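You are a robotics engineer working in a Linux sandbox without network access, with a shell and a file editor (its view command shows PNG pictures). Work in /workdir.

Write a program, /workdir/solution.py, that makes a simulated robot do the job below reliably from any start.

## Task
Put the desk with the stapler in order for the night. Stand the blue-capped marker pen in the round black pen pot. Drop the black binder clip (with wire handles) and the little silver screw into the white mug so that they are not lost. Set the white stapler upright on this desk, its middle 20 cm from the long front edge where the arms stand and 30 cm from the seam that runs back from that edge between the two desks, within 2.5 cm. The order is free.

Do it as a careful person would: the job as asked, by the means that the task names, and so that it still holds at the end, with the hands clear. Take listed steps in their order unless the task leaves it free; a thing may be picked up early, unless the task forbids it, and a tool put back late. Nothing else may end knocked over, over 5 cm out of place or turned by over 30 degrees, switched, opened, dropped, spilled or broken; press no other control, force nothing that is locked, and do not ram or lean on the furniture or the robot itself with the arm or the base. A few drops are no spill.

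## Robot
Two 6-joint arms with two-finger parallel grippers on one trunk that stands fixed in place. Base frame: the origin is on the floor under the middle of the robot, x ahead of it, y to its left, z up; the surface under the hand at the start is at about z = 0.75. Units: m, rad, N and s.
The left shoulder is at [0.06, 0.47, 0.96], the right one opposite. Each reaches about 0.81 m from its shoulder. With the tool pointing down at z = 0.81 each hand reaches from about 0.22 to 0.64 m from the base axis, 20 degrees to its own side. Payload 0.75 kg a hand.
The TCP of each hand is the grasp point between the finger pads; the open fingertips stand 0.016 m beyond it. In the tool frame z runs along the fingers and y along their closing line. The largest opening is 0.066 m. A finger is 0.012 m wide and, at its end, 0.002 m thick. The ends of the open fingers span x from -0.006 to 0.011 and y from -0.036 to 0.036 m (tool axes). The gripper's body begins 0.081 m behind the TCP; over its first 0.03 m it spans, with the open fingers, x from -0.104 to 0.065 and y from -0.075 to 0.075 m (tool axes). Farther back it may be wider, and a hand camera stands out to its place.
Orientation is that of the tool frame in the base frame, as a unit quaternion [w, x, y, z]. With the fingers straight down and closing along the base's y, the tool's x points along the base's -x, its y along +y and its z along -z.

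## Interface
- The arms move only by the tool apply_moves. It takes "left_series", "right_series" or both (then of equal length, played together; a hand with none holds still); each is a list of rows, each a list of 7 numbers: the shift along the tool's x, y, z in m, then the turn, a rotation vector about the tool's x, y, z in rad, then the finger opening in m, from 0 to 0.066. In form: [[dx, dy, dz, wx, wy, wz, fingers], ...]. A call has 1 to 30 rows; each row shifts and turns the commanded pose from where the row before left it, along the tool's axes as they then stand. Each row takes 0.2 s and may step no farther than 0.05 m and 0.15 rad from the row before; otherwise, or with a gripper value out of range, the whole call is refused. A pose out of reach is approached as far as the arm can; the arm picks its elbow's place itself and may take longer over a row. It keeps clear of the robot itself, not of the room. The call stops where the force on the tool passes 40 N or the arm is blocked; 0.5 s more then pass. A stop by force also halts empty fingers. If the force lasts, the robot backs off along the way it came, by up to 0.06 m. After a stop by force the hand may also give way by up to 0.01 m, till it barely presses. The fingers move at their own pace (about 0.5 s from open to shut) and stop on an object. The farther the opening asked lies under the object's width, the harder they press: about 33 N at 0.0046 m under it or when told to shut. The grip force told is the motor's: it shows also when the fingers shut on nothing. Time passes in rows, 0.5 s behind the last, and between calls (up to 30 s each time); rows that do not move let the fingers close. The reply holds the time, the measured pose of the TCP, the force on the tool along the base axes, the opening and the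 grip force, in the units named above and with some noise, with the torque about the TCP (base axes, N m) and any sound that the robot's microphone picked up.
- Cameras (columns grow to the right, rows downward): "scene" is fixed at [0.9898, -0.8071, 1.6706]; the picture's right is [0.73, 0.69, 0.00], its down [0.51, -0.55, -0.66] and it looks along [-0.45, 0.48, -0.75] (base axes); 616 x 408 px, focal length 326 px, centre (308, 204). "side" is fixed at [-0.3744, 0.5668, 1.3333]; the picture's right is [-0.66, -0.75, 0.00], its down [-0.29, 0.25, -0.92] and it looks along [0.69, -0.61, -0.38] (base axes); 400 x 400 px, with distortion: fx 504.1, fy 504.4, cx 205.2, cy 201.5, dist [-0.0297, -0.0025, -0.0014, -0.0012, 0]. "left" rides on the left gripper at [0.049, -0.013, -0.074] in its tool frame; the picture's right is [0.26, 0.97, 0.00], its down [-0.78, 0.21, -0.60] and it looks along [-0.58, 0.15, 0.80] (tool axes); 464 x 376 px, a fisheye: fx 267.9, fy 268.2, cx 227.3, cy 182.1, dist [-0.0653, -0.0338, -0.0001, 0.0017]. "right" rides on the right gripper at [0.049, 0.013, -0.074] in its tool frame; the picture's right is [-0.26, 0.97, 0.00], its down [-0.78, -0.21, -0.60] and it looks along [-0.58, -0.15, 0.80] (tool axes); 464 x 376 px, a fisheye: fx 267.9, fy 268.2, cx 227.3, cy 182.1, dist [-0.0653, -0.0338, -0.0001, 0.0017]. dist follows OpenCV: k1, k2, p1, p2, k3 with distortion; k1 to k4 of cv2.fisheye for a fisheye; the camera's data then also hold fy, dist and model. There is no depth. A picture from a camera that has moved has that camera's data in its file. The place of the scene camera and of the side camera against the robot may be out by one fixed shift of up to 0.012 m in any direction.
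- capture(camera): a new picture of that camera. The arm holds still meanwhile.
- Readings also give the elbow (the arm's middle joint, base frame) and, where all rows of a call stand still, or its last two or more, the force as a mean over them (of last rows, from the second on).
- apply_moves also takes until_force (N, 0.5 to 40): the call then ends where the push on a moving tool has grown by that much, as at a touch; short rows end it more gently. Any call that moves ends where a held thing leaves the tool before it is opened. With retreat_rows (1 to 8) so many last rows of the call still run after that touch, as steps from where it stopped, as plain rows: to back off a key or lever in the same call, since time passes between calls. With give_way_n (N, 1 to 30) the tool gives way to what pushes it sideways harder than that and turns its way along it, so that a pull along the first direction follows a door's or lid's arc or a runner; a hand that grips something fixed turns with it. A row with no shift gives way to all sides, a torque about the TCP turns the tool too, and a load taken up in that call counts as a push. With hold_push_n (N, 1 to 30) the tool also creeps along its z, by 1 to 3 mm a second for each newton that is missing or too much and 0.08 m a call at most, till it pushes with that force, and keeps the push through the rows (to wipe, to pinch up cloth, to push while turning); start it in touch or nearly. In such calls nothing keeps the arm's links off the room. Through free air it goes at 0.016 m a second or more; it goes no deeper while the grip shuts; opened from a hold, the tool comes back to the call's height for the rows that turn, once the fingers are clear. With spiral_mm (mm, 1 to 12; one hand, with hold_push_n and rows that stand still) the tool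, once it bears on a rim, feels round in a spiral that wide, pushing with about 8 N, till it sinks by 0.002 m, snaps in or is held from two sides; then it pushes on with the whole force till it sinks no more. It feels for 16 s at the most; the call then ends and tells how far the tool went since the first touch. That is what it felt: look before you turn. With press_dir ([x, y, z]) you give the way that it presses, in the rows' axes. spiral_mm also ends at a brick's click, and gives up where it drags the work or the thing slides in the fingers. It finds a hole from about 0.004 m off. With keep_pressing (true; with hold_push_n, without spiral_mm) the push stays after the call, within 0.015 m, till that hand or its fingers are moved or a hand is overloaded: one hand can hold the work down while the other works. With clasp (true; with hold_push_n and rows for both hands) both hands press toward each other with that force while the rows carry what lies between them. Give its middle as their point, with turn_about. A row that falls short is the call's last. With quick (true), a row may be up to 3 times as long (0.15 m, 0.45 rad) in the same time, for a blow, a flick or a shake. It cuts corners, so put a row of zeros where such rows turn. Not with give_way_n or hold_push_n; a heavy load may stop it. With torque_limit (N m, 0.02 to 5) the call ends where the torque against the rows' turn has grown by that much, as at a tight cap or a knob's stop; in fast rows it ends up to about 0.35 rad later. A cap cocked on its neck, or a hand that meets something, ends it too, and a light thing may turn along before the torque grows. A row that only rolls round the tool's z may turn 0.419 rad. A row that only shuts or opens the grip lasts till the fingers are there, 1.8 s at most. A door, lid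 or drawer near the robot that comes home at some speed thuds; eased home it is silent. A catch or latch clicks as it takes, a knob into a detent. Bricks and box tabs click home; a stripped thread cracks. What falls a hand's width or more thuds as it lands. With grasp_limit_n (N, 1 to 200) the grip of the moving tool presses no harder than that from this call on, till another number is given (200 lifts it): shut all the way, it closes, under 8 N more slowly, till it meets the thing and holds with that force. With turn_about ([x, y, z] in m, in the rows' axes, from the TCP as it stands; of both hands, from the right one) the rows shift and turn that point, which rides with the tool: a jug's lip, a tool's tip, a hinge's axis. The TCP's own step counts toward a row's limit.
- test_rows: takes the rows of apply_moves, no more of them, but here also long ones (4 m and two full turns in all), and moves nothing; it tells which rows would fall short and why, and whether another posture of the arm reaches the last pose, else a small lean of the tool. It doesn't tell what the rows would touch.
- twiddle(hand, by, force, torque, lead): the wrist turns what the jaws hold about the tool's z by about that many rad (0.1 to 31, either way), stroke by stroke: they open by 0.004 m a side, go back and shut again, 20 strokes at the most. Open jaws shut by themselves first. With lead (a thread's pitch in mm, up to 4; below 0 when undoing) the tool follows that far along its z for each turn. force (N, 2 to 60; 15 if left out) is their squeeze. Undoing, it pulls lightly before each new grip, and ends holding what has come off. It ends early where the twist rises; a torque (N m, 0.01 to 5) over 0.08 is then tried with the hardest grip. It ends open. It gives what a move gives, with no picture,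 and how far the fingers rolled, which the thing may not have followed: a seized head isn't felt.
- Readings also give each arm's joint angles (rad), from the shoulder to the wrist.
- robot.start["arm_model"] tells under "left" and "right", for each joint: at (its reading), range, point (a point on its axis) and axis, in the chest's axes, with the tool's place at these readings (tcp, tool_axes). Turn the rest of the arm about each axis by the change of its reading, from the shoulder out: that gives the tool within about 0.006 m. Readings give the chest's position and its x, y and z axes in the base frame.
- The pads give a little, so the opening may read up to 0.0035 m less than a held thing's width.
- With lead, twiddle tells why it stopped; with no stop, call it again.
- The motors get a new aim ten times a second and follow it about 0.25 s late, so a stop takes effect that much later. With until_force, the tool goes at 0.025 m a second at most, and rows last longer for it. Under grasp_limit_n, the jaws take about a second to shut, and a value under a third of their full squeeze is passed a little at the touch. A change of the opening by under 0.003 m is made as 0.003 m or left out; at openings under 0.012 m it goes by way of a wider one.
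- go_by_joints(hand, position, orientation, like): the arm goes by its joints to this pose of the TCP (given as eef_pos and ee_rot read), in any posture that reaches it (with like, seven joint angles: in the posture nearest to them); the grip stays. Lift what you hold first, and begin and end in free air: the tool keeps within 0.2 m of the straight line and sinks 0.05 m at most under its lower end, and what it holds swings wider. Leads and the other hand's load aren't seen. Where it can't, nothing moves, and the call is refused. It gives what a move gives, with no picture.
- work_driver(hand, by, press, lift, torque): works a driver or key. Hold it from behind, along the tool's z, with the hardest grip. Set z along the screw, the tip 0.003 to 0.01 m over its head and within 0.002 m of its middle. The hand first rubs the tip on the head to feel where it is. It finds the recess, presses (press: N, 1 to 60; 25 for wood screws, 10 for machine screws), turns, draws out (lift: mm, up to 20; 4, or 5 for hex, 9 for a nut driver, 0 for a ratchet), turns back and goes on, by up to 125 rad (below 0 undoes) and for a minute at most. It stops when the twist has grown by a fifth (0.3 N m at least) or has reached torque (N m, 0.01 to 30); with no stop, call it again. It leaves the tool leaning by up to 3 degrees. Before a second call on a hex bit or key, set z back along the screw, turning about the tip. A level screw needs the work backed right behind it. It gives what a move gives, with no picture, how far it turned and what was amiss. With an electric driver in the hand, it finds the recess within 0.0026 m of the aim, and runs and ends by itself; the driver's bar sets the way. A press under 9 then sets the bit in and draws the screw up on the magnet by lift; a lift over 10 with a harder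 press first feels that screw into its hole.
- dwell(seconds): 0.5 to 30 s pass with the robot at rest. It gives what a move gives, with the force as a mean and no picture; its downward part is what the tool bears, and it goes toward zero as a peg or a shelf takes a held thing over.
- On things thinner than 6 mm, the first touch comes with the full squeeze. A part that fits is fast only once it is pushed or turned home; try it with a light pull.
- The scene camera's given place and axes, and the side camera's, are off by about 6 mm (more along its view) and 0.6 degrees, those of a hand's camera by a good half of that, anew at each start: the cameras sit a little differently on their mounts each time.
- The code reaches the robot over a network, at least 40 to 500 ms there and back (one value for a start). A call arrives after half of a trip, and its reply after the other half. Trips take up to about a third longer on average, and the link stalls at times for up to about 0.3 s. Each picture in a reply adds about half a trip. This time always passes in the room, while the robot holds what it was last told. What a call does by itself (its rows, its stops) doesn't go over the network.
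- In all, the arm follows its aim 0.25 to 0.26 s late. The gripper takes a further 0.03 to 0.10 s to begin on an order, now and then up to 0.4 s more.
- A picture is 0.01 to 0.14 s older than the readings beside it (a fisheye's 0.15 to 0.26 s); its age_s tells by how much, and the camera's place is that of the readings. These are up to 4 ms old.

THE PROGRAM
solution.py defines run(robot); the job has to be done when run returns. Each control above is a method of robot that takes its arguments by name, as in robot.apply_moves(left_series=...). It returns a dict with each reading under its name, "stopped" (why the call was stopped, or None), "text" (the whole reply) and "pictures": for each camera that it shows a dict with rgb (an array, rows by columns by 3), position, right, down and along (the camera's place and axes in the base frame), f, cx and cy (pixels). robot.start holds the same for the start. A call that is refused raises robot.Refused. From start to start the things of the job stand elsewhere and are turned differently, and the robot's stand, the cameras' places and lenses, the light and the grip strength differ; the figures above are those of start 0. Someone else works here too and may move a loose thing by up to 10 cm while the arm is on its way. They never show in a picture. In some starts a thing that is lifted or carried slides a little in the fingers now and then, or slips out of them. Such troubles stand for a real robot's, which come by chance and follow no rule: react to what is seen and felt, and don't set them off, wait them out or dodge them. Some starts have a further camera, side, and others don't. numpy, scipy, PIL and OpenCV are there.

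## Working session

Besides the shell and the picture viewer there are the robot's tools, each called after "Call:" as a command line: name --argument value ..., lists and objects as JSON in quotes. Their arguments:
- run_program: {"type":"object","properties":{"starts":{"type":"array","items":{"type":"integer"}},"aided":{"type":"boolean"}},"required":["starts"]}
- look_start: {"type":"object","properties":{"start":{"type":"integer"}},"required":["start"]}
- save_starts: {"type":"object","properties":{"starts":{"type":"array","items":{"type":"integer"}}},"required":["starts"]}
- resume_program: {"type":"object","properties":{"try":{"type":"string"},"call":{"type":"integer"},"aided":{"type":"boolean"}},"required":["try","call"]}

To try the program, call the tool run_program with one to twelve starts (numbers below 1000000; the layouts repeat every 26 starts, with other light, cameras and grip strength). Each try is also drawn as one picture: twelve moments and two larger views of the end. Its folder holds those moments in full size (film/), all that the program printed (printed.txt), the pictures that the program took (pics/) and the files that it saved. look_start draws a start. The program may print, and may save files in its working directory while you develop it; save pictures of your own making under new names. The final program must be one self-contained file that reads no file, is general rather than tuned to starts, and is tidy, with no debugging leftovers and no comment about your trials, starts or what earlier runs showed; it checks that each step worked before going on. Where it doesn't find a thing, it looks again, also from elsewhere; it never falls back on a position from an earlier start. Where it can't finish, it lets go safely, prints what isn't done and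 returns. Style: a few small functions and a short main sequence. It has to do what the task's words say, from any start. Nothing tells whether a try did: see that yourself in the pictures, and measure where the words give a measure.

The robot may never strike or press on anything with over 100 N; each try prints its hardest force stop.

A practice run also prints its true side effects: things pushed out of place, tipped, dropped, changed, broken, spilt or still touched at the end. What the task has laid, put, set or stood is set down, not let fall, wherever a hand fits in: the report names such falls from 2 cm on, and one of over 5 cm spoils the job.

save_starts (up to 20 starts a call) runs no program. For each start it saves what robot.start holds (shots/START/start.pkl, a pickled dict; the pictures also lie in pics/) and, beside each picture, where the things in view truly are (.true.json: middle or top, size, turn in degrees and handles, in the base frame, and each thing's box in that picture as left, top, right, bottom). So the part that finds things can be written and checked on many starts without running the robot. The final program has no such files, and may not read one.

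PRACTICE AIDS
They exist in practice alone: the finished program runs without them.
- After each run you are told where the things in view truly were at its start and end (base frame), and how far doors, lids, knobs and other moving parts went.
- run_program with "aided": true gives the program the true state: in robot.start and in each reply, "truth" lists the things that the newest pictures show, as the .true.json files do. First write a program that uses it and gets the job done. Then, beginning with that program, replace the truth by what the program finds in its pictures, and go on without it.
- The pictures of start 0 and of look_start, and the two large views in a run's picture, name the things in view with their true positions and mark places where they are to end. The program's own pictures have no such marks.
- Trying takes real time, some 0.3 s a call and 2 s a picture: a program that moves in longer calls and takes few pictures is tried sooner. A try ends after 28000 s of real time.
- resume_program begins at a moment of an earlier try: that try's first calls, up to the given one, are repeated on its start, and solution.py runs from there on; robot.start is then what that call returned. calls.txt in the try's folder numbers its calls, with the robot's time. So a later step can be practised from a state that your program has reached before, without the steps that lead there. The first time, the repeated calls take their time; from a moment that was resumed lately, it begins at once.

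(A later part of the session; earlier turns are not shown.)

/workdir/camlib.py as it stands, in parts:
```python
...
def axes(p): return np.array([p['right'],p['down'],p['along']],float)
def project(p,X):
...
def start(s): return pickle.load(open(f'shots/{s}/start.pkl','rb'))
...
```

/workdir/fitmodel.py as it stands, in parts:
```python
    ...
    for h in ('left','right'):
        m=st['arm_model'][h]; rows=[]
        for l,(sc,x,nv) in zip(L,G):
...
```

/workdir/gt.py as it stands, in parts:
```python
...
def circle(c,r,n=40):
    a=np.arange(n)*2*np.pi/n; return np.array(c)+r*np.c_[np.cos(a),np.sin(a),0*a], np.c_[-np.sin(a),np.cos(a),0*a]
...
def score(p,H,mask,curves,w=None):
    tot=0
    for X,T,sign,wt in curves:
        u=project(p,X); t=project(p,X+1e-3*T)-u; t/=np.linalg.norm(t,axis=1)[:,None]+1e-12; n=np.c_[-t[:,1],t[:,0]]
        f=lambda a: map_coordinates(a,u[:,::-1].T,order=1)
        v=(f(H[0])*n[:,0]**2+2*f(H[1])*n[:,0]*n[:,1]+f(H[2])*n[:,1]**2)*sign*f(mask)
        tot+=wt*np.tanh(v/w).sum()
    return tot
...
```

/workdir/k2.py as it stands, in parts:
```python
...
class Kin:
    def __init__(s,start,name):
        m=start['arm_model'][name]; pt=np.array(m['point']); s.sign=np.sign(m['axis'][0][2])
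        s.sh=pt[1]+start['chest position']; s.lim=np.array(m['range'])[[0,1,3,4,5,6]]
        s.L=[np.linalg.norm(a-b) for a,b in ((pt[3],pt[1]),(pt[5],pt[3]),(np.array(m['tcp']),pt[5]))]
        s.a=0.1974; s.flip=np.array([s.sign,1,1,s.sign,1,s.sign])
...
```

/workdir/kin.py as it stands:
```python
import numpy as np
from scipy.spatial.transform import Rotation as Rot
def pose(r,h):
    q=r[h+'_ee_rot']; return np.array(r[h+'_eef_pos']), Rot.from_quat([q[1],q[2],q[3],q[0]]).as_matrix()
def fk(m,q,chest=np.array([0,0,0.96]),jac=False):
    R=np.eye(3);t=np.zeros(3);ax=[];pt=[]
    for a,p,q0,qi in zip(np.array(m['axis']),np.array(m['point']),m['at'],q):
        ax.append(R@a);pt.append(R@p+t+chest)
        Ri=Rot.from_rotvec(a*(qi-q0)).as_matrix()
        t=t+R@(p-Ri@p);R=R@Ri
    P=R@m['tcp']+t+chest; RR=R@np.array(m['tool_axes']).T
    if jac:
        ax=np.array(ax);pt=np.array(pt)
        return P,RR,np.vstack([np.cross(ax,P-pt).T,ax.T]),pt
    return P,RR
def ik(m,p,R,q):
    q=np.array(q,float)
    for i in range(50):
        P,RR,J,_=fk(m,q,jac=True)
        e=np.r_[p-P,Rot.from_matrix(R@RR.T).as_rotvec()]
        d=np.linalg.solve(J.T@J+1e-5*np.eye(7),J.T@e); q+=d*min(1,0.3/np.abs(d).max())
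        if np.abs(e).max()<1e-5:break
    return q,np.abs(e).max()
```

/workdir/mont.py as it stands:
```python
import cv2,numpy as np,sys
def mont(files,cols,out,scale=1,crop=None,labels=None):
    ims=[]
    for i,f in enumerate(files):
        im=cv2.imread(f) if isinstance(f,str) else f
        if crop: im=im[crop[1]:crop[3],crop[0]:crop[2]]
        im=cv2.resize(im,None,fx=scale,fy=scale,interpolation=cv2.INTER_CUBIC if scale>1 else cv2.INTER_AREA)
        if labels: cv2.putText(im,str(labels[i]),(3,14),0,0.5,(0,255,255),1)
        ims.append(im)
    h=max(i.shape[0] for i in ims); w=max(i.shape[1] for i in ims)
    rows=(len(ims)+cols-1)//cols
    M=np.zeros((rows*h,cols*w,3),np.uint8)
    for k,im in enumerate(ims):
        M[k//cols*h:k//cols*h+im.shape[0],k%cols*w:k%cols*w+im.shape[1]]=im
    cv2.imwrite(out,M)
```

View /workdir/v/a.png

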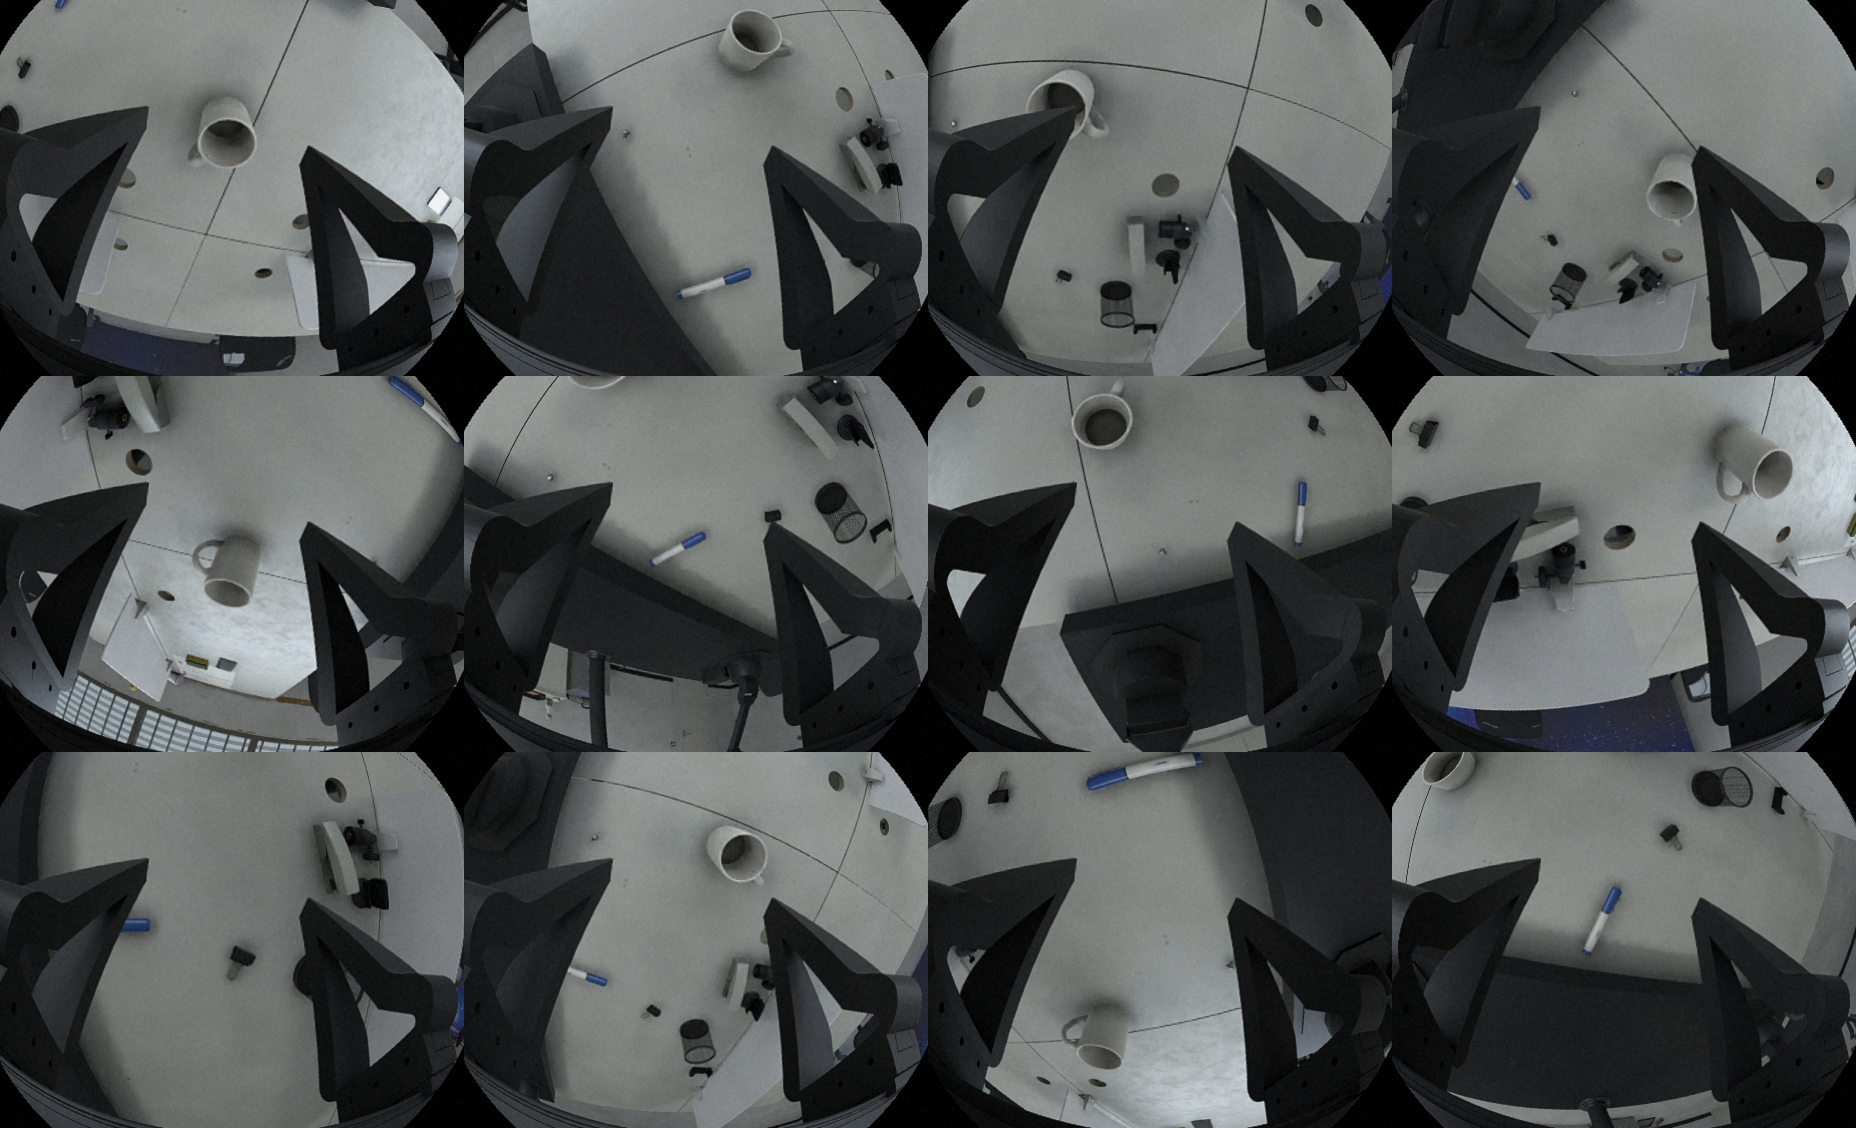

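View /workdir/v/b.png

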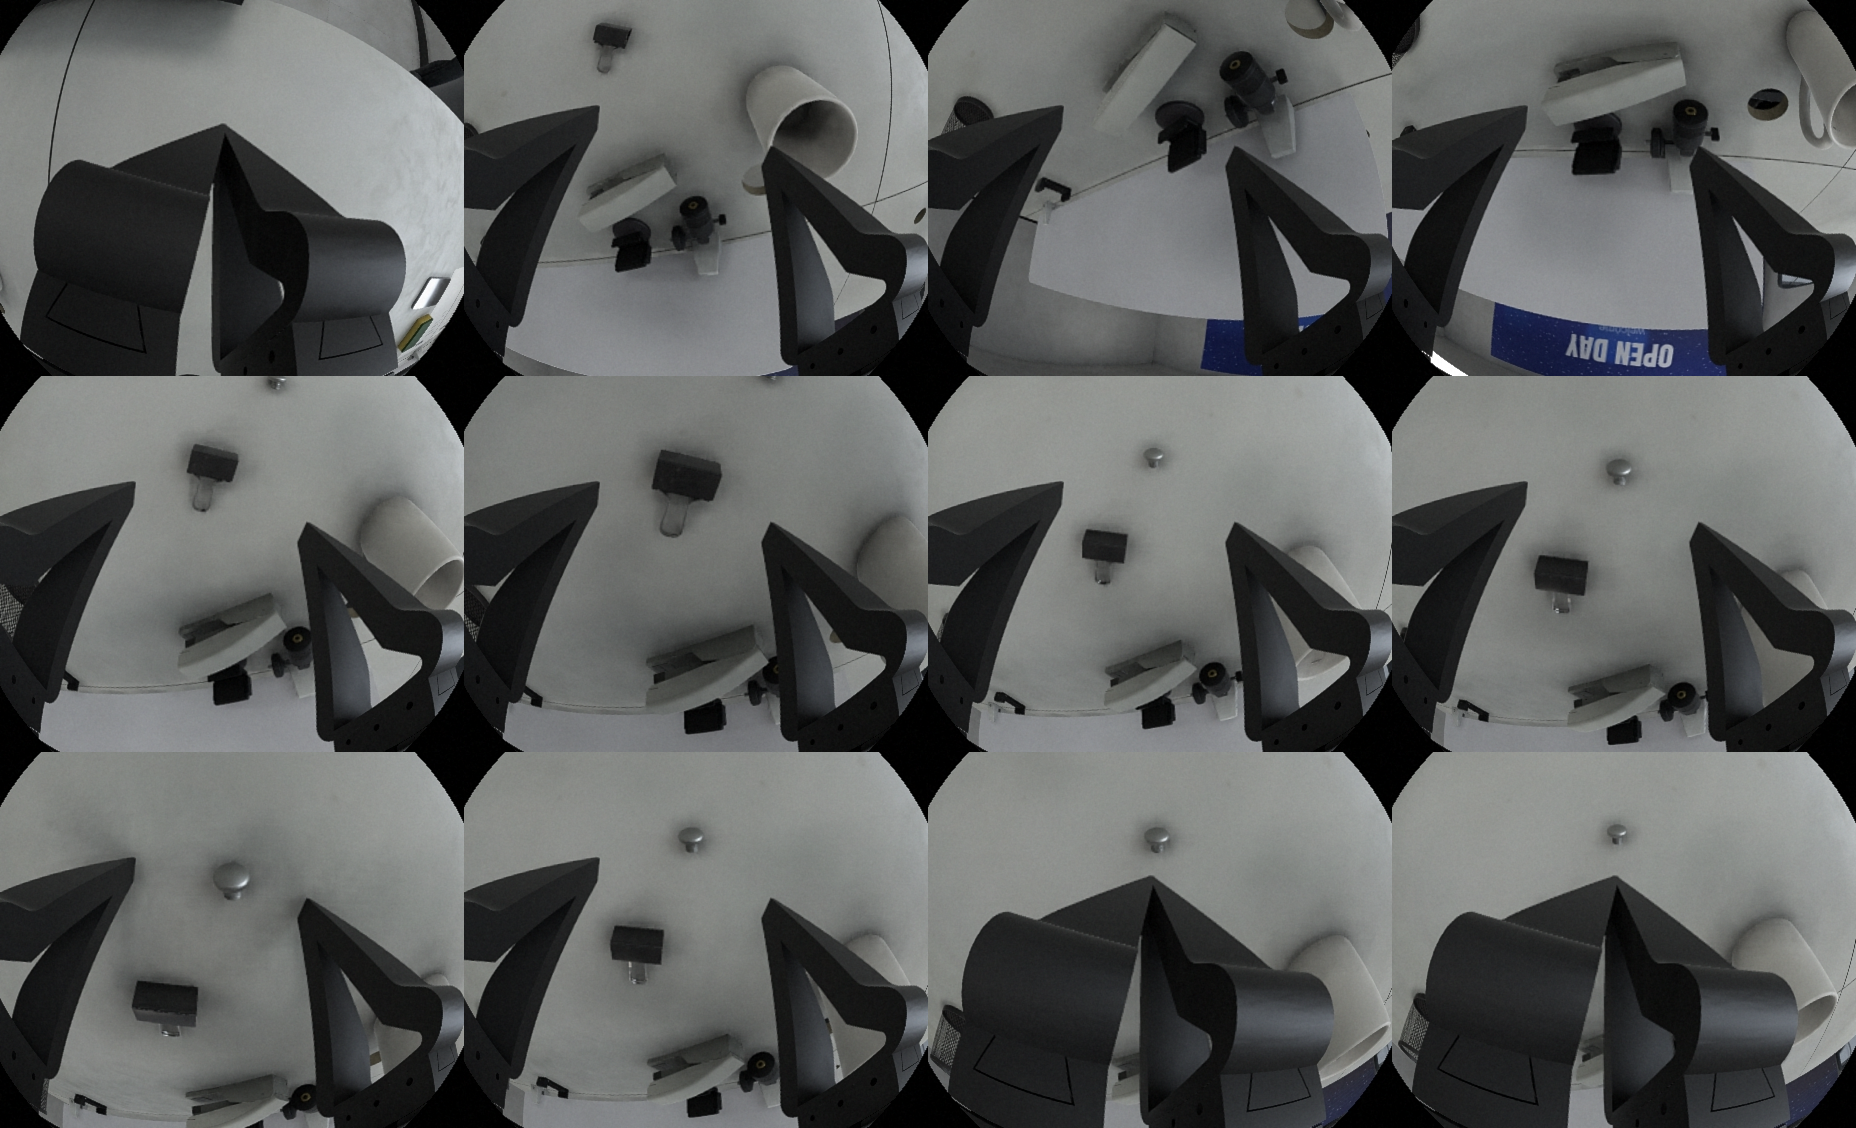

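```bash
cd /workdir && cat > t2.py <<'EOF'
# finger outline: mean picture over the 13 saved starts, with the model's edges
from camlib import *
from kin import pose
from mont import mont
ims=[]
for h in ('left','right'):
    G=[]
    for s in range(13):
        st=start(s); p=st['pictures'][h]; P,R=pose(st,h)
        if s<2: print(h,(R.T@(p['position']-P)).round(4),(axes(p)@R).round(3).tolist(),st[h+'_grip_width'])
    st=start(1); p=st['pictures'][h]; P,R=pose(st,h)
    im=cv2.resize(p['rgb'][...,::-1],None,fx=4,fy=4,interpolation=cv2.INTER_CUBIC)
    im=np.clip(im*1.6,0,255).astype(np.uint8)
    for sg in (-1,1):
        E=np.array([[0.029,0.025,-0.048],[0.0095,0.002,0.016],[0.0095,0,0.016],[-0.001,0,0.016],[-0.023,0,-0.058]])
        X=np.concatenate([np.linspace(a,b,12) for a,b in zip(E,E[1:])]); X=(X+[0,0.033,0])*[1,sg,1]
        for u in project(p,P+X@R.T): cv2.circle(im,tuple((u*4+1.5).round().astype(int).tolist()),2,(0,0,255),-1)
    ims.append(im[300:1100,100:1756])
mont(ims,1,'v/a.png')
EOF
python t2.py
```

```text
left [ 0.0484 -0.0139 -0.0735] [[0.256, 0.967, -0.001], [-0.776, 0.205, -0.596], [-0.576, 0.153, 0.803]] 0.066
left [ 0.0485 -0.0141 -0.0739] [[0.255, 0.967, -0.003], [-0.777, 0.204, -0.596], [-0.575, 0.154, 0.803]] 0.066
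right [ 0.0489  0.0126 -0.0738] [[-0.257, 0.966, -0.0], [-0.777, -0.207, -0.595], [-0.575, -0.153, 0.804]] 0.066
right [ 0.0491  0.013  -0.0738] [[-0.258, 0.966, -0.0], [-0.777, -0.208, -0.595], [-0.575, -0.153, 0.804]] 0.066
```

View /workdir/v/a.png

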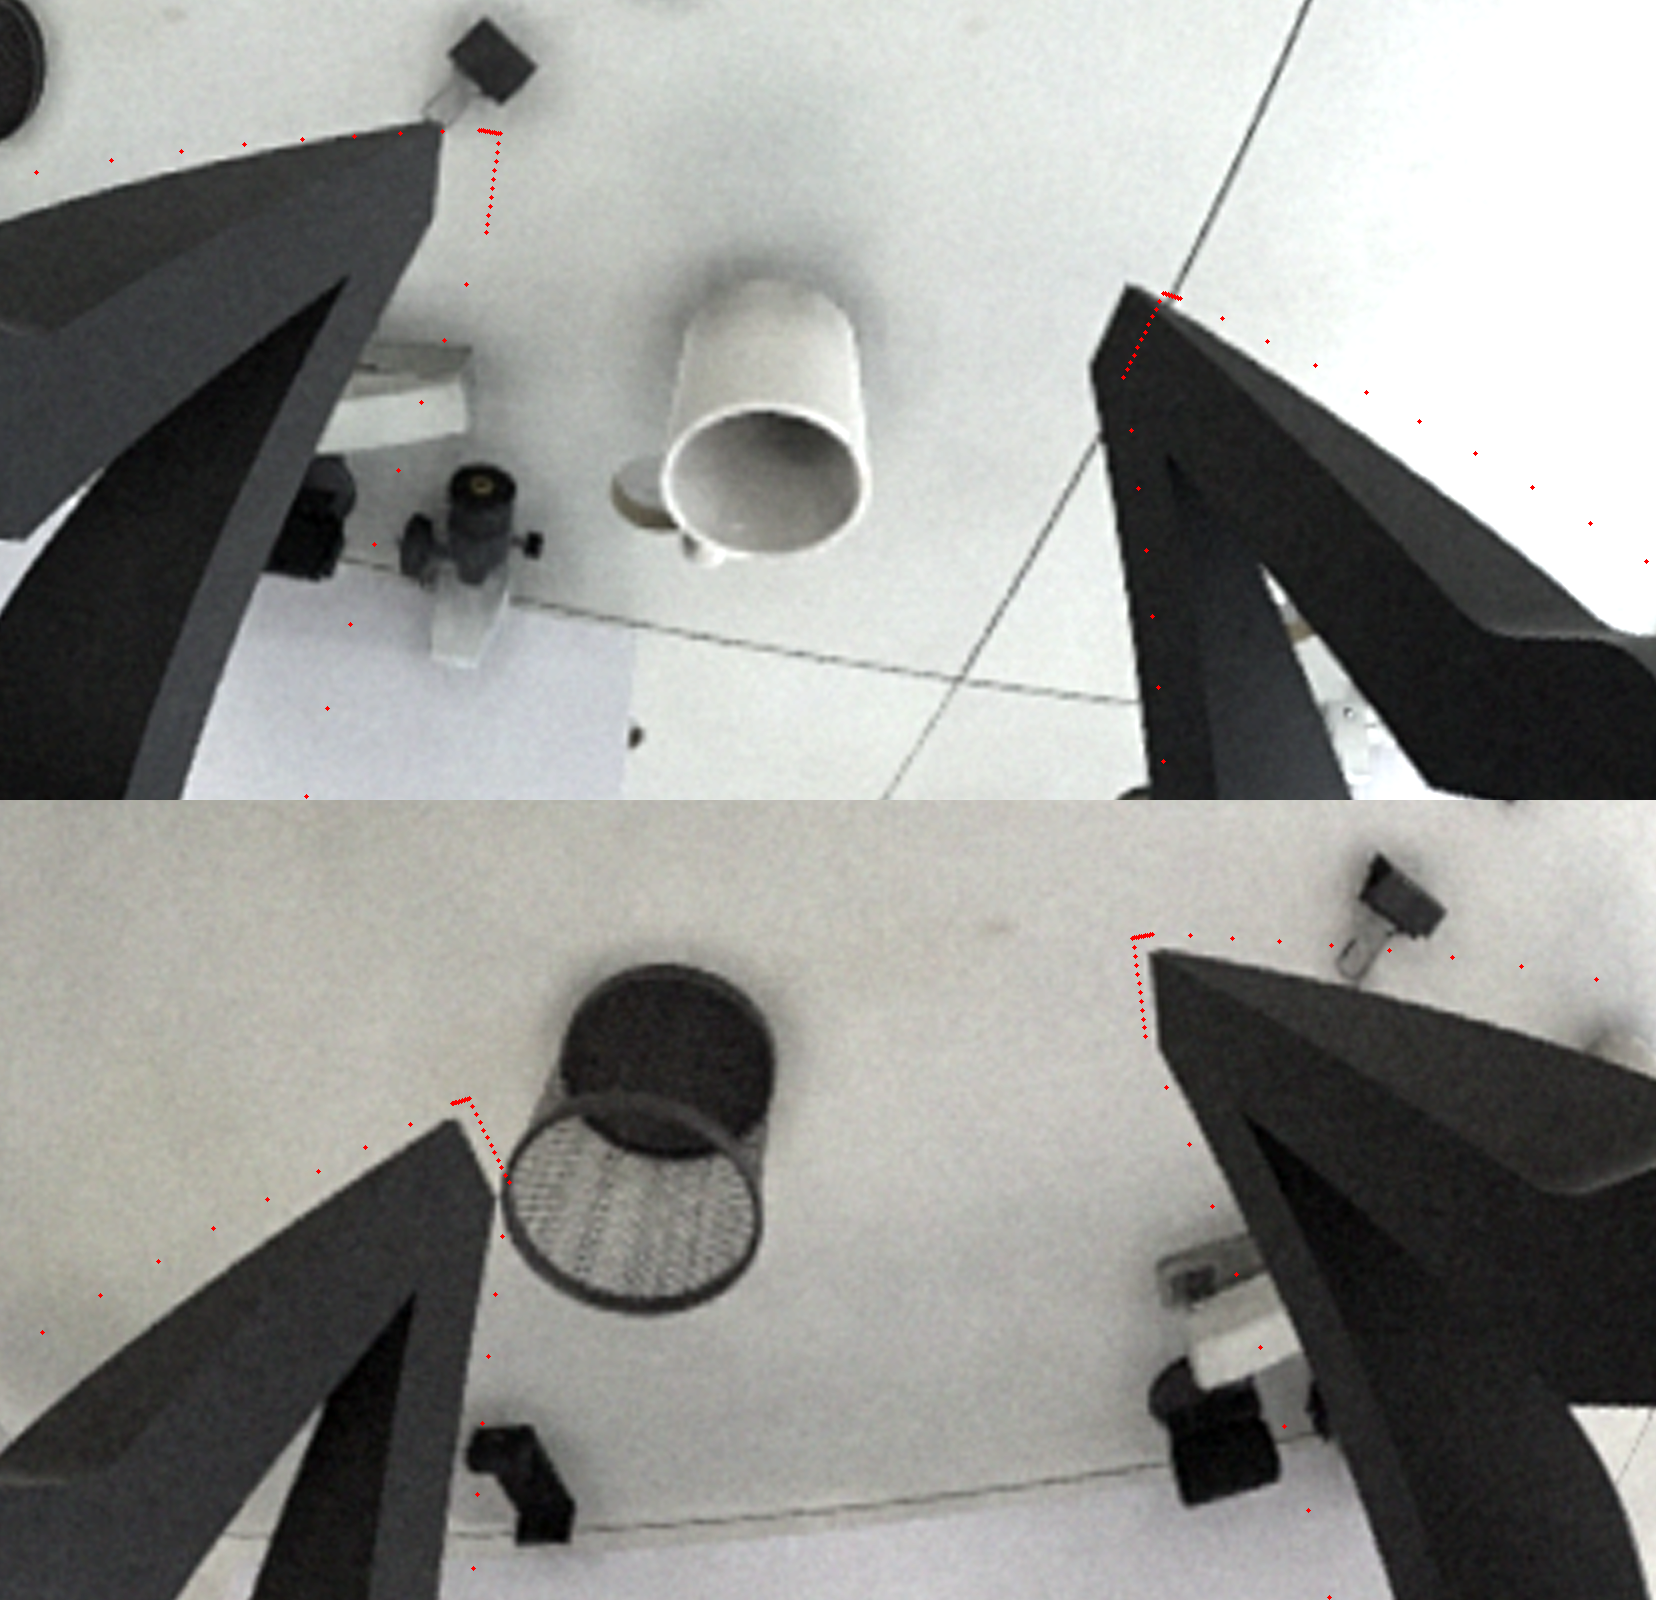

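```bash
cd /workdir && cat > t2.py <<'EOF'
from camlib import *
from kin import pose
from mont import mont
from scipy.optimize import minimize
from scipy.ndimage import map_coordinates
import itertools
np.set_printoptions(suppress=True,linewidth=200,precision=4)
D=[]
for h in ('left','right'):
    for s in range(13):
        st=start(s); p=dict(st['pictures'][h]); P,R=pose(st,h)
        p['position']=np.array([0.049,-0.013 if h=='left' else 0.013,-0.074]); p['right'],p['down'],p['along']=axes(p)@R
        D.append((p,cv2.GaussianBlur(np.log(p['rgb'].mean(2)+10),(0,0),1.0)))
def outline(E):
    X=np.concatenate([np.linspace(a,b,n+2)[1:-1] for a,b,n in zip(E,E[1:],(12,8,12))])+[0,0.033,0]
    T=np.concatenate([np.tile(b-a,(n,1)) for a,b,n in zip(E,E[1:],(12,8,12))])
    return np.r_[X,X*[1,-1,1]],np.r_[T,-T*[1,-1,1]]
def sc(d,E,shift,w=1.5):
    p,g=d; X,T=outline(E); u=project(p,X-shift[:,None]); t=project(p,X+T*1e-3)-project(p,X); n=t[:,::-1]*[1,-1]/np.linalg.norm(t,axis=1)[:,None]
    f=lambda u: map_coordinates(g,[u[...,1],u[...,0]],order=1)
    return np.tanh((f(u-w*n)-f(u+w*n))/0.6).mean(-1)
E=np.array([[0.016,0.013,-0.015],[0.0095,0.0005,0.016],[-0.001,0.0005,0.016],[-0.012,0.0005,-0.02]])
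G=np.array(list(itertools.product(*[np.arange(-9,9.1,1.5)*1e-3]*3)))
S=[]
for d in D:
    v=sc(d,E,G,3); S.append(G[v.argmax()])
print(v.max(),v.min())
S=np.array(S)
g3=np.array(list(itertools.product((-1,0,1),repeat=3)))
for it in range(6):
    for i,d in enumerate(D):
        for st in (1e-3,5e-4,5e-4,2.5e-4,1.2e-4):
            c=S[i]+g3*st; S[i]=c[sc(d,E,c).argmax()]
    m=S.mean(0); print(it,m*1e3,np.mean([sc(d,E,s[None]) for d,s in zip(D,S)])); 
    S-=m*[1,0,1]; E-=m*[1,0,1]
    f=lambda z:-np.mean([sc(d,E+np.c_[z.reshape(4,2),np.zeros(4)]*1e-3,s[None]) for d,s in zip(D,S)])
    r=minimize(f,np.zeros(8),method='Powell',options=dict(xtol=0.05,ftol=1e-3)); E=E+np.c_[r.x.reshape(4,2),np.zeros(4)]*1e-3
    print(E.tolist())
print((S*1e3).round(1).T); print(np.array([sc(d,E,s[None])[0] for d,s in zip(D,S)]).round(2))
EOF
python t2.py
```

```text
0.8265430298773342 -0.06912843148323716
0 [-0.6438  0.12    0.3019] 0.7028480771105089
[[0.01584559773877845, 0.015476416028489618, -0.015301923076923076], [0.010031261925276532, 0.00011045237074909373, 0.015698076923076922], [0.00014324774979153191, 2.0864176918385373e-05, 0.015698076923076922], [-0.012635659203974985, 0.003211487754287674, -0.02030192307692308]]
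1 [ 0.0562  0.1577 -0.0185] 0.8443245736356846
[[0.015781387225490492, 0.015482113046910741, -0.015283461538461537], [0.01003922976208314, 0.00012151642210005107, 0.015716538461538462], [1.0517429342059824e-05, 2.131908805119258e-05, 0.015716538461538462], [-0.012547483927482587, 0.003194451340177431, -0.02028346153846154]]
2 [ 0.0277  0.1531 -0.0096] 0.8450080067147826
[[0.015744809073219068, 0.01549988907736893, -0.015273846153846153], [0.010052290794129587, 0.00011436587091041172, 0.015726153846153848], [-4.608348539809402e-05, 1.770754874200977e-05, 0.015726153846153848], [-0.012481519598814186, 0.0031655199198726454, -0.020273846153846153]]
3 [ 0.0138  0.1577 -0.0046] 0.845226248409239
[[0.01572084515354971, 0.015528658322220116, -0.01526923076923077], [0.010044958185943687, 0.0001307764688132554, 0.015730769230769232], [-4.980876435310134e-05, 1.412181983861362e-05, 0.015730769230769232], [-0.012410650696540458, 0.0031416718166125987, -0.02026923076923077]]
4 [ 0.0046  0.1531 -0.0092] 0.8452925166761245
[[0.015702007596956932, 0.015560294384762472, -0.015260000000000001], [0.010037793241997344, 0.0001311048910106301, 0.01574], [-5.417029293841595e-05, 1.0896787586629954e-05, 0.01574], [-0.01234685494356958, 0.0031331401448304865, -0.02026]]
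5 [ 0.      0.1531 -0.0138] 0.8453336783226203
[[0.015687103890773053, 0.015590673120970018, -0.015246153846153847], [0.010033565702060713, 0.0001435217461649234, 0.015753846153846153], [-7.7963585148111e-05, 1.0680726445815612e-05, 0.015753846153846153], [-0.012342220885949533, 0.003134707607181702, -0.020246153846153848]]
[[-1.8 -1.   1.4  1.8  1.2  1.9  2.4  1.3  0.   0.4 -2.5 -0.1 -0.5  3.2 -0.1 -2.1 -2.5  1.8 -2.   1.2 -2.6 -1.5 -0.5  1.3 -1.   0. ]
 [ 4.2  4.1  0.5  0.4  0.6 -1.5  3.3  1.6  1.5 -0.5  2.3  3.8 -1.1  0.2 -0.2 -1.9 -2.4 -0.5  1.2  1.1 -2.5 -2.3 -2.9 -2.4  1.3 -4. ]
 [ 3.1  1.6 -1.7 -5.5 -5.   0.   0.1 -1.8 -0.1 -3.2  2.8  4.  -0.5 -3.4  4.4  1.4  6.5  0.6 -2.3  1.9  7.4 -2.2  2.9 -5.9  0.1 -5.2]]
[0.79 0.8  0.88 0.85 0.89 0.88 0.76 0.86 0.85 0.9  0.87 0.83 0.82 0.78 0.89 0.87 0.88 0.89 0.9  0.61 0.9  0.84 0.89 0.87 0.85 0.85]
```

```bash
cd /workdir && cat > vis.py <<'EOF'
import itertools

import cv2
import numpy as np
from scipy.spatial.transform import Rotation

DESK = 0.75
OPEN = 0.066
TIP_OUTLINE = np.array([[0.0157, 0.0155, -0.015], [0.010, 0, 0.016], [0, 0, 0.016], [-0.0123, 0.003, -0.020]])
FINGER = np.array([[x, y, z] for x, z, thick in ((0.010, 0.016, 0.002), (0, 0.016, 0.002), (0.028, -0.048, 0.027),
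                   (0.031, -0.07, 0.03), (-0.024, -0.058, 0.025), (-0.024, -0.08, 0.04)) for y in (0, thick)])


def turn(axes, *angles):
    angles = np.stack(np.broadcast_arrays(*angles), -1)
    return Rotation.from_euler(axes, angles.reshape(-1, len(axes))).as_matrix().reshape(angles.shape[:-1] + (3, 3))


def grid(*ranges):
    return np.stack(np.meshgrid(*ranges, indexing="ij"), -1).reshape(-1, len(ranges))


def climb(score, start, step, rounds=8):
    moves = grid(*[(0, -1, 1)] * len(start)) * step
    for k in range(rounds):
        tries = start + moves * 0.7 ** k
        values = score(tries)
        start = tries[values.argmax()]
    return start, values.max()


class Kin:
    def __init__(self, start, name):
        model = start["arm_model"][name]
        points = np.array(model["point"])[[1, 3, 5]]
        side = np.sign(model["axis"][0][2])
        self.flip = np.array([side, 1, 1, side, 1, side])
        self.shoulder = points[0] + start["chest position"]
        self.links = np.linalg.norm(np.diff(np.vstack([points, model["tcp"]]), axis=0), axis=1)
        self.limits = np.delete(model["range"], 2, 0)
        self.crank = 0.1974

    def forward(self, q):
        q = np.moveaxis(q * self.flip, -1, 0)
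        elbow = self.shoulder + self.links[0] * turn("ZY", q[0], q[1] + self.crank)[..., 2]
        forearm = turn("ZY", q[0], q[1] + q[2])
        wrist = elbow + self.links[1] * forearm[..., 2]
        rot = forearm @ turn("ZYZ", *q[3:])
        return wrist + self.links[2] * rot[..., 2], rot, wrist, elbow


def cam_axes(picture):
    return np.array([picture["right"], picture["down"], picture["along"]], float)


class View:
    def __init__(self, picture, q, mount0, axes0, opening):
        self.picture, self.q, self.opening, self.axes0 = picture, q, opening, axes0
        self.read_rot = cam_axes(picture).T @ axes0
        self.tcp = np.array(picture["position"]) - self.read_rot @ mount0
        rgb = cv2.GaussianBlur(picture["rgb"].astype(np.float32), (0, 0), 0.8) + 8
        self.grey = np.log(rgb.mean(2))
        self.blue = np.log(rgb[..., 2] / rgb[..., 0])

    def lens(self, c):
        x, y, z = np.moveaxis(c.astype(np.float32), -1, 0)
        r = np.sqrt(x * x + y * y) + np.float32(1e-9)
        a = np.minimum(np.arctan2(r, z), np.float32(1.3))
        scale = a * np.polyval(np.float32([*self.picture["dist"][::-1], 1]), a * a) / r
        return np.stack([x * scale * np.float32(self.picture["f"]) + np.float32(self.picture["cx"]),
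                         y * scale * np.float32(self.picture["fy"]) + np.float32(self.picture["cy"])], -1)

    def pixels(self, points):
        return self.lens((points - self.eye) @ self.axes.T)

    def place(self, mount, twist):
        self.rot = twist @ self.read_rot
        self.eye, self.axes = self.tcp + self.rot @ mount, self.axes0 @ self.rot.T
        rows, columns = np.indices(self.grey.shape)
        hidden = (np.hypot(columns - self.picture["cx"], rows - self.picture["cy"]) > 228).astype(np.uint8)
        for side in (-1, 1):
            corners = (FINGER + [0, self.opening / 2, 0]) * [1, side, 1]
            edges = np.linspace(corners[:, None], corners[None], 7).reshape(-1, 3)
            cv2.fillConvexPoly(hidden, cv2.convexHull(self.lens((edges - mount) @ self.axes0.T).astype(np.int32)), 1)
        self.clear = cv2.dilate(hidden, np.ones((7, 7))) == 0


def sample(image, pixels):
    flat = np.ascontiguousarray(pixels, np.float32).reshape(-1, 2)
    padded = np.resize(flat, (-(-len(flat) // 1024), 1024, 2))
    values = cv2.remap(image, padded, None, cv2.INTER_LINEAR, borderValue=np.nan)
    return values.ravel()[:len(flat)].reshape(pixels.shape[:-1])


def fit_mount(views, mount):
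    view, grey = views[0], np.max([v.grey for v in views], 0)
    points = np.linspace(TIP_OUTLINE[:-1], TIP_OUTLINE[1:], 12)[1:-1].reshape(-1, 3) + [0, view.opening / 2, 0]
    along = np.tile(np.diff(TIP_OUTLINE, axis=0), (10, 1))
    points, along = np.r_[points, points * [1, -1, 1]], np.r_[along, along * [-1, 1, -1]]
    tangent = view.lens((points + along * 0.01 - mount) @ view.axes0.T) - view.lens((points - mount) @ view.axes0.T)
    inward = tangent[:, ::-1] * [1, -1] / np.linalg.norm(tangent, axis=1, keepdims=True)

    def contrast(mounts):
        at = view.lens((points - mounts[:, None]) @ view.axes0.T)
        return sum(np.tanh(sample(grey, at - w * inward) - sample(grey, at + w * inward)).mean(1) for w in (1.5, 4))
    mounts = mount + grid(*[np.linspace(-0.009, 0.009, 13)] * 3)
    return climb(contrast, mounts[contrast(mounts).argmax()], 0.001)


def straight_edges(view, size=640, focal=230):
    rays = np.c_[grid(np.arange(size), np.arange(size))[:, ::-1] - size / 2, np.full(size * size, focal)].reshape(size, size, 3)
    at = view.lens(rays)
    flat = np.nan_to_num(np.exp(sample(view.grey, at)))
    lines = cv2.createLineSegmentDetector(quant=1.0).detect(np.clip(flat * 140 / np.median(np.exp(view.grey[view.clear])), 0, 255).astype(np.uint8))[0]
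    ends = np.zeros((0, 2, 2)) if lines is None else lines.reshape(-1, 2, 2) - size / 2
    ends = np.concatenate([ends, np.full((len(ends), 2, 1), focal)], -1)
    ends /= np.linalg.norm(ends, axis=-1, keepdims=True)
    seen = sample(view.clear.astype(np.float32), view.lens(np.linspace(ends[:, 0], ends[:, 1], 7))).mean(0) > 0.7
    normals = np.cross(ends[:, 0], ends[:, 1])
    return normals[seen & (np.linalg.norm(normals, axis=1) > 0.08)] @ cam_axes(view.picture)


def twist(kin, q, slack):
    offsets = np.concatenate([np.zeros_like(slack), slack], -1)
    return kin.forward(q + offsets)[1] @ np.swapaxes(kin.forward(q)[1], -1, -2)


def fit_slack(kin, views):
    def squareness(slacks, width):
        total = -(slacks ** 2).sum(1) * 10
        for view in views:
            length = np.linalg.norm(view.edges, axis=1)
            off = np.abs(twist(kin, view.q, slacks) @ view.edges.T).min(1) / length
            total += np.exp(-(off / width) ** 2) @ length
        return total
    slacks = grid(*[np.linspace(-0.12, 0.12, 13)] * 3)
    best = slacks[squareness(slacks, 0.03).argmax()]
    return climb(lambda s: squareness(s, 0.015), best, 0.01, 10)[0]
EOF
cat > data.py <<'EOF'
import pickle, numpy as np, vis
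from vis import *
from kin import pose
np.set_printoptions(suppress=True,linewidth=200,precision=3)
def load(run):
    st,L=pickle.load(open(f'runs/{run}/log.pkl','rb')); out={}
    for h in ('left','right'):
        P,R=pose(st,h); p=st['pictures'][h]; m0=R.T@(p['position']-P); a0=cam_axes(p)@R; V=[]
        for i,l in enumerate(L):
            if l.get('h','left')!=h: continue
            v=View(l['c']['pictures'][h],np.delete(l['r'][h+'_joint angles'],2),m0,a0,l['r'][h+'_grip_width']); v.i=i; v.h=h; V.append(v)
        if V: out[h]=(Kin(st,h),m0,V)
    return st,L,out
EOF
cat > t3.py <<'EOF'
from data import *
import sys,time
for run in ['005_start2','005_start3','005_start4','005_start6']:
    st,L,H=load(run); G=pickle.load(open(f'runs/{run}/gt.pkl','rb'))
    for h,(K,m0,V) in H.items():
        m,s=fit_mount(V[:4],m0); m2,_=fit_mount(V[4:9],m0); t=time.time()
        for v in V: v.place(m,np.eye(3)); v.edges=straight_edges(v)
        print(run,h,((m-m0)*1e3).round(1),((m2-m0)*1e3).round(1),round(s,2),'edges',np.mean([len(v.edges) for v in V]).round(),'t',round((time.time()-t)/len(V),2))
        for sub in (V,V[:4],V[4:8],V[8:12]):
            d=fit_slack(K,sub)
            e=[np.degrees((Rotation.from_matrix(twist(K,v.q,d))*Rotation.from_rotvec(G[v.i][1][:3]).inv()).magnitude()) for v in V if G[v.i][0]<-55]
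            print('   ',len(sub),np.degrees(d).round(1),'err',np.median(e).round(2),len(e))
EOF
python t3.py
```

```text
005_start2 left [ 2.2  1.3 -1.2] [ 2.2  1.3 -1.3] 1.54 edges 28.0 t 0.03
    30 [ 1.4  2.4 -4.6] err 0.94 27
    4 [ 1.3  2.8 -4.5] err 0.8 27
    4 [ 1.8  2.7 -4.4] err 0.93 27
    4 [ 1.5  2.3 -4.6] err 1.04 27
005_start2 right [-2.1 -1.6  1.9] [-2.1 -1.5  1.8] 1.45 edges 26.0 t 0.03
    14 [2.1 1.2 3.9] err 0.91 5
    4 [2.4 2.2 3.9] err 1.46 5
    4 [2.4 0.7 4.1] err 1.17 5
    4 [2.5 1.9 3.4] err 1.19 5
005_start3 left [ 2.6  1.3 -4.6] [ 2.7  1.3 -4.9] 1.57 edges 28.0 t 0.03
    30 [-1.   0.  -0.3] err 0.9 24
    4 [-1.1 -0.1 -0.2] err 0.98 24
    4 [-1.  -0.2 -0.4] err 1.08 24
    4 [-0.7  0.  -0.2] err 0.68 24
005_start3 right [-2.8 -2.3  6.8] [-2.7 -2.3  6.5] 1.5 edges 24.0 t 0.03
    14 [ 0.1 -2.3  4.8] err 0.41 2
    4 [ 0.1 -2.9  4.4] err 0.69 2
    4 [-0.  -2.4  4.9] err 0.53 2
    4 [ 0.1 -2.3  4.9] err 0.49 2
005_start4 left [ 2.   1.2 -4.6] [ 2.1  1.1 -4.9] 1.57 edges 25.0 t 0.03
    30 [-2.1  0.6  4.3] err 1.03 27
    4 [-2.3  0.5  4.3] err 1.13 27
    4 [-2.3  0.2  4.2] err 1.3 27
    4 [-2.3  0.4  4.2] err 1.23 27
005_start4 right [ 1.7 -0.6  0.5] [ 1.6 -0.7  0.7] 1.5 edges 19.0 t 0.03
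    14 [-2.1  3.6 -2. ] err 1.56 2
    4 [-2.2  3.8 -1.8] err 1.72 2
    4 [-1.6  3.3 -1.9] err 1.9 2
    4 [-2.1  3.7 -2.3] err 1.32 2
005_start6 left [2.7 4.  0. ] [2.7 4.  0.1] 1.43 edges 27.0 t 0.03
    30 [-1.7 -0.4  2.4] err 1.72 26
    4 [-1.3 -0.1  2.3] err 1.4 26
    4 [-1.4 -0.2  2.2] err 1.51 26
    4 [-1.7 -0.3  2.4] err 1.64 26
005_start6 right [1.5 1.2 0.6] [1.5 1.1 0.7] 1.52 edges 28.0 t 0.03
    14 [ 2.   0.7 -1.2] err 0.95 8
    4 [ 1.7  0.6 -1.2] err 1.22 8
    4 [ 2.   0.6 -1.1] err 1.05 8
    4 [ 2.5  0.4 -1.5] err 0.91 8
```

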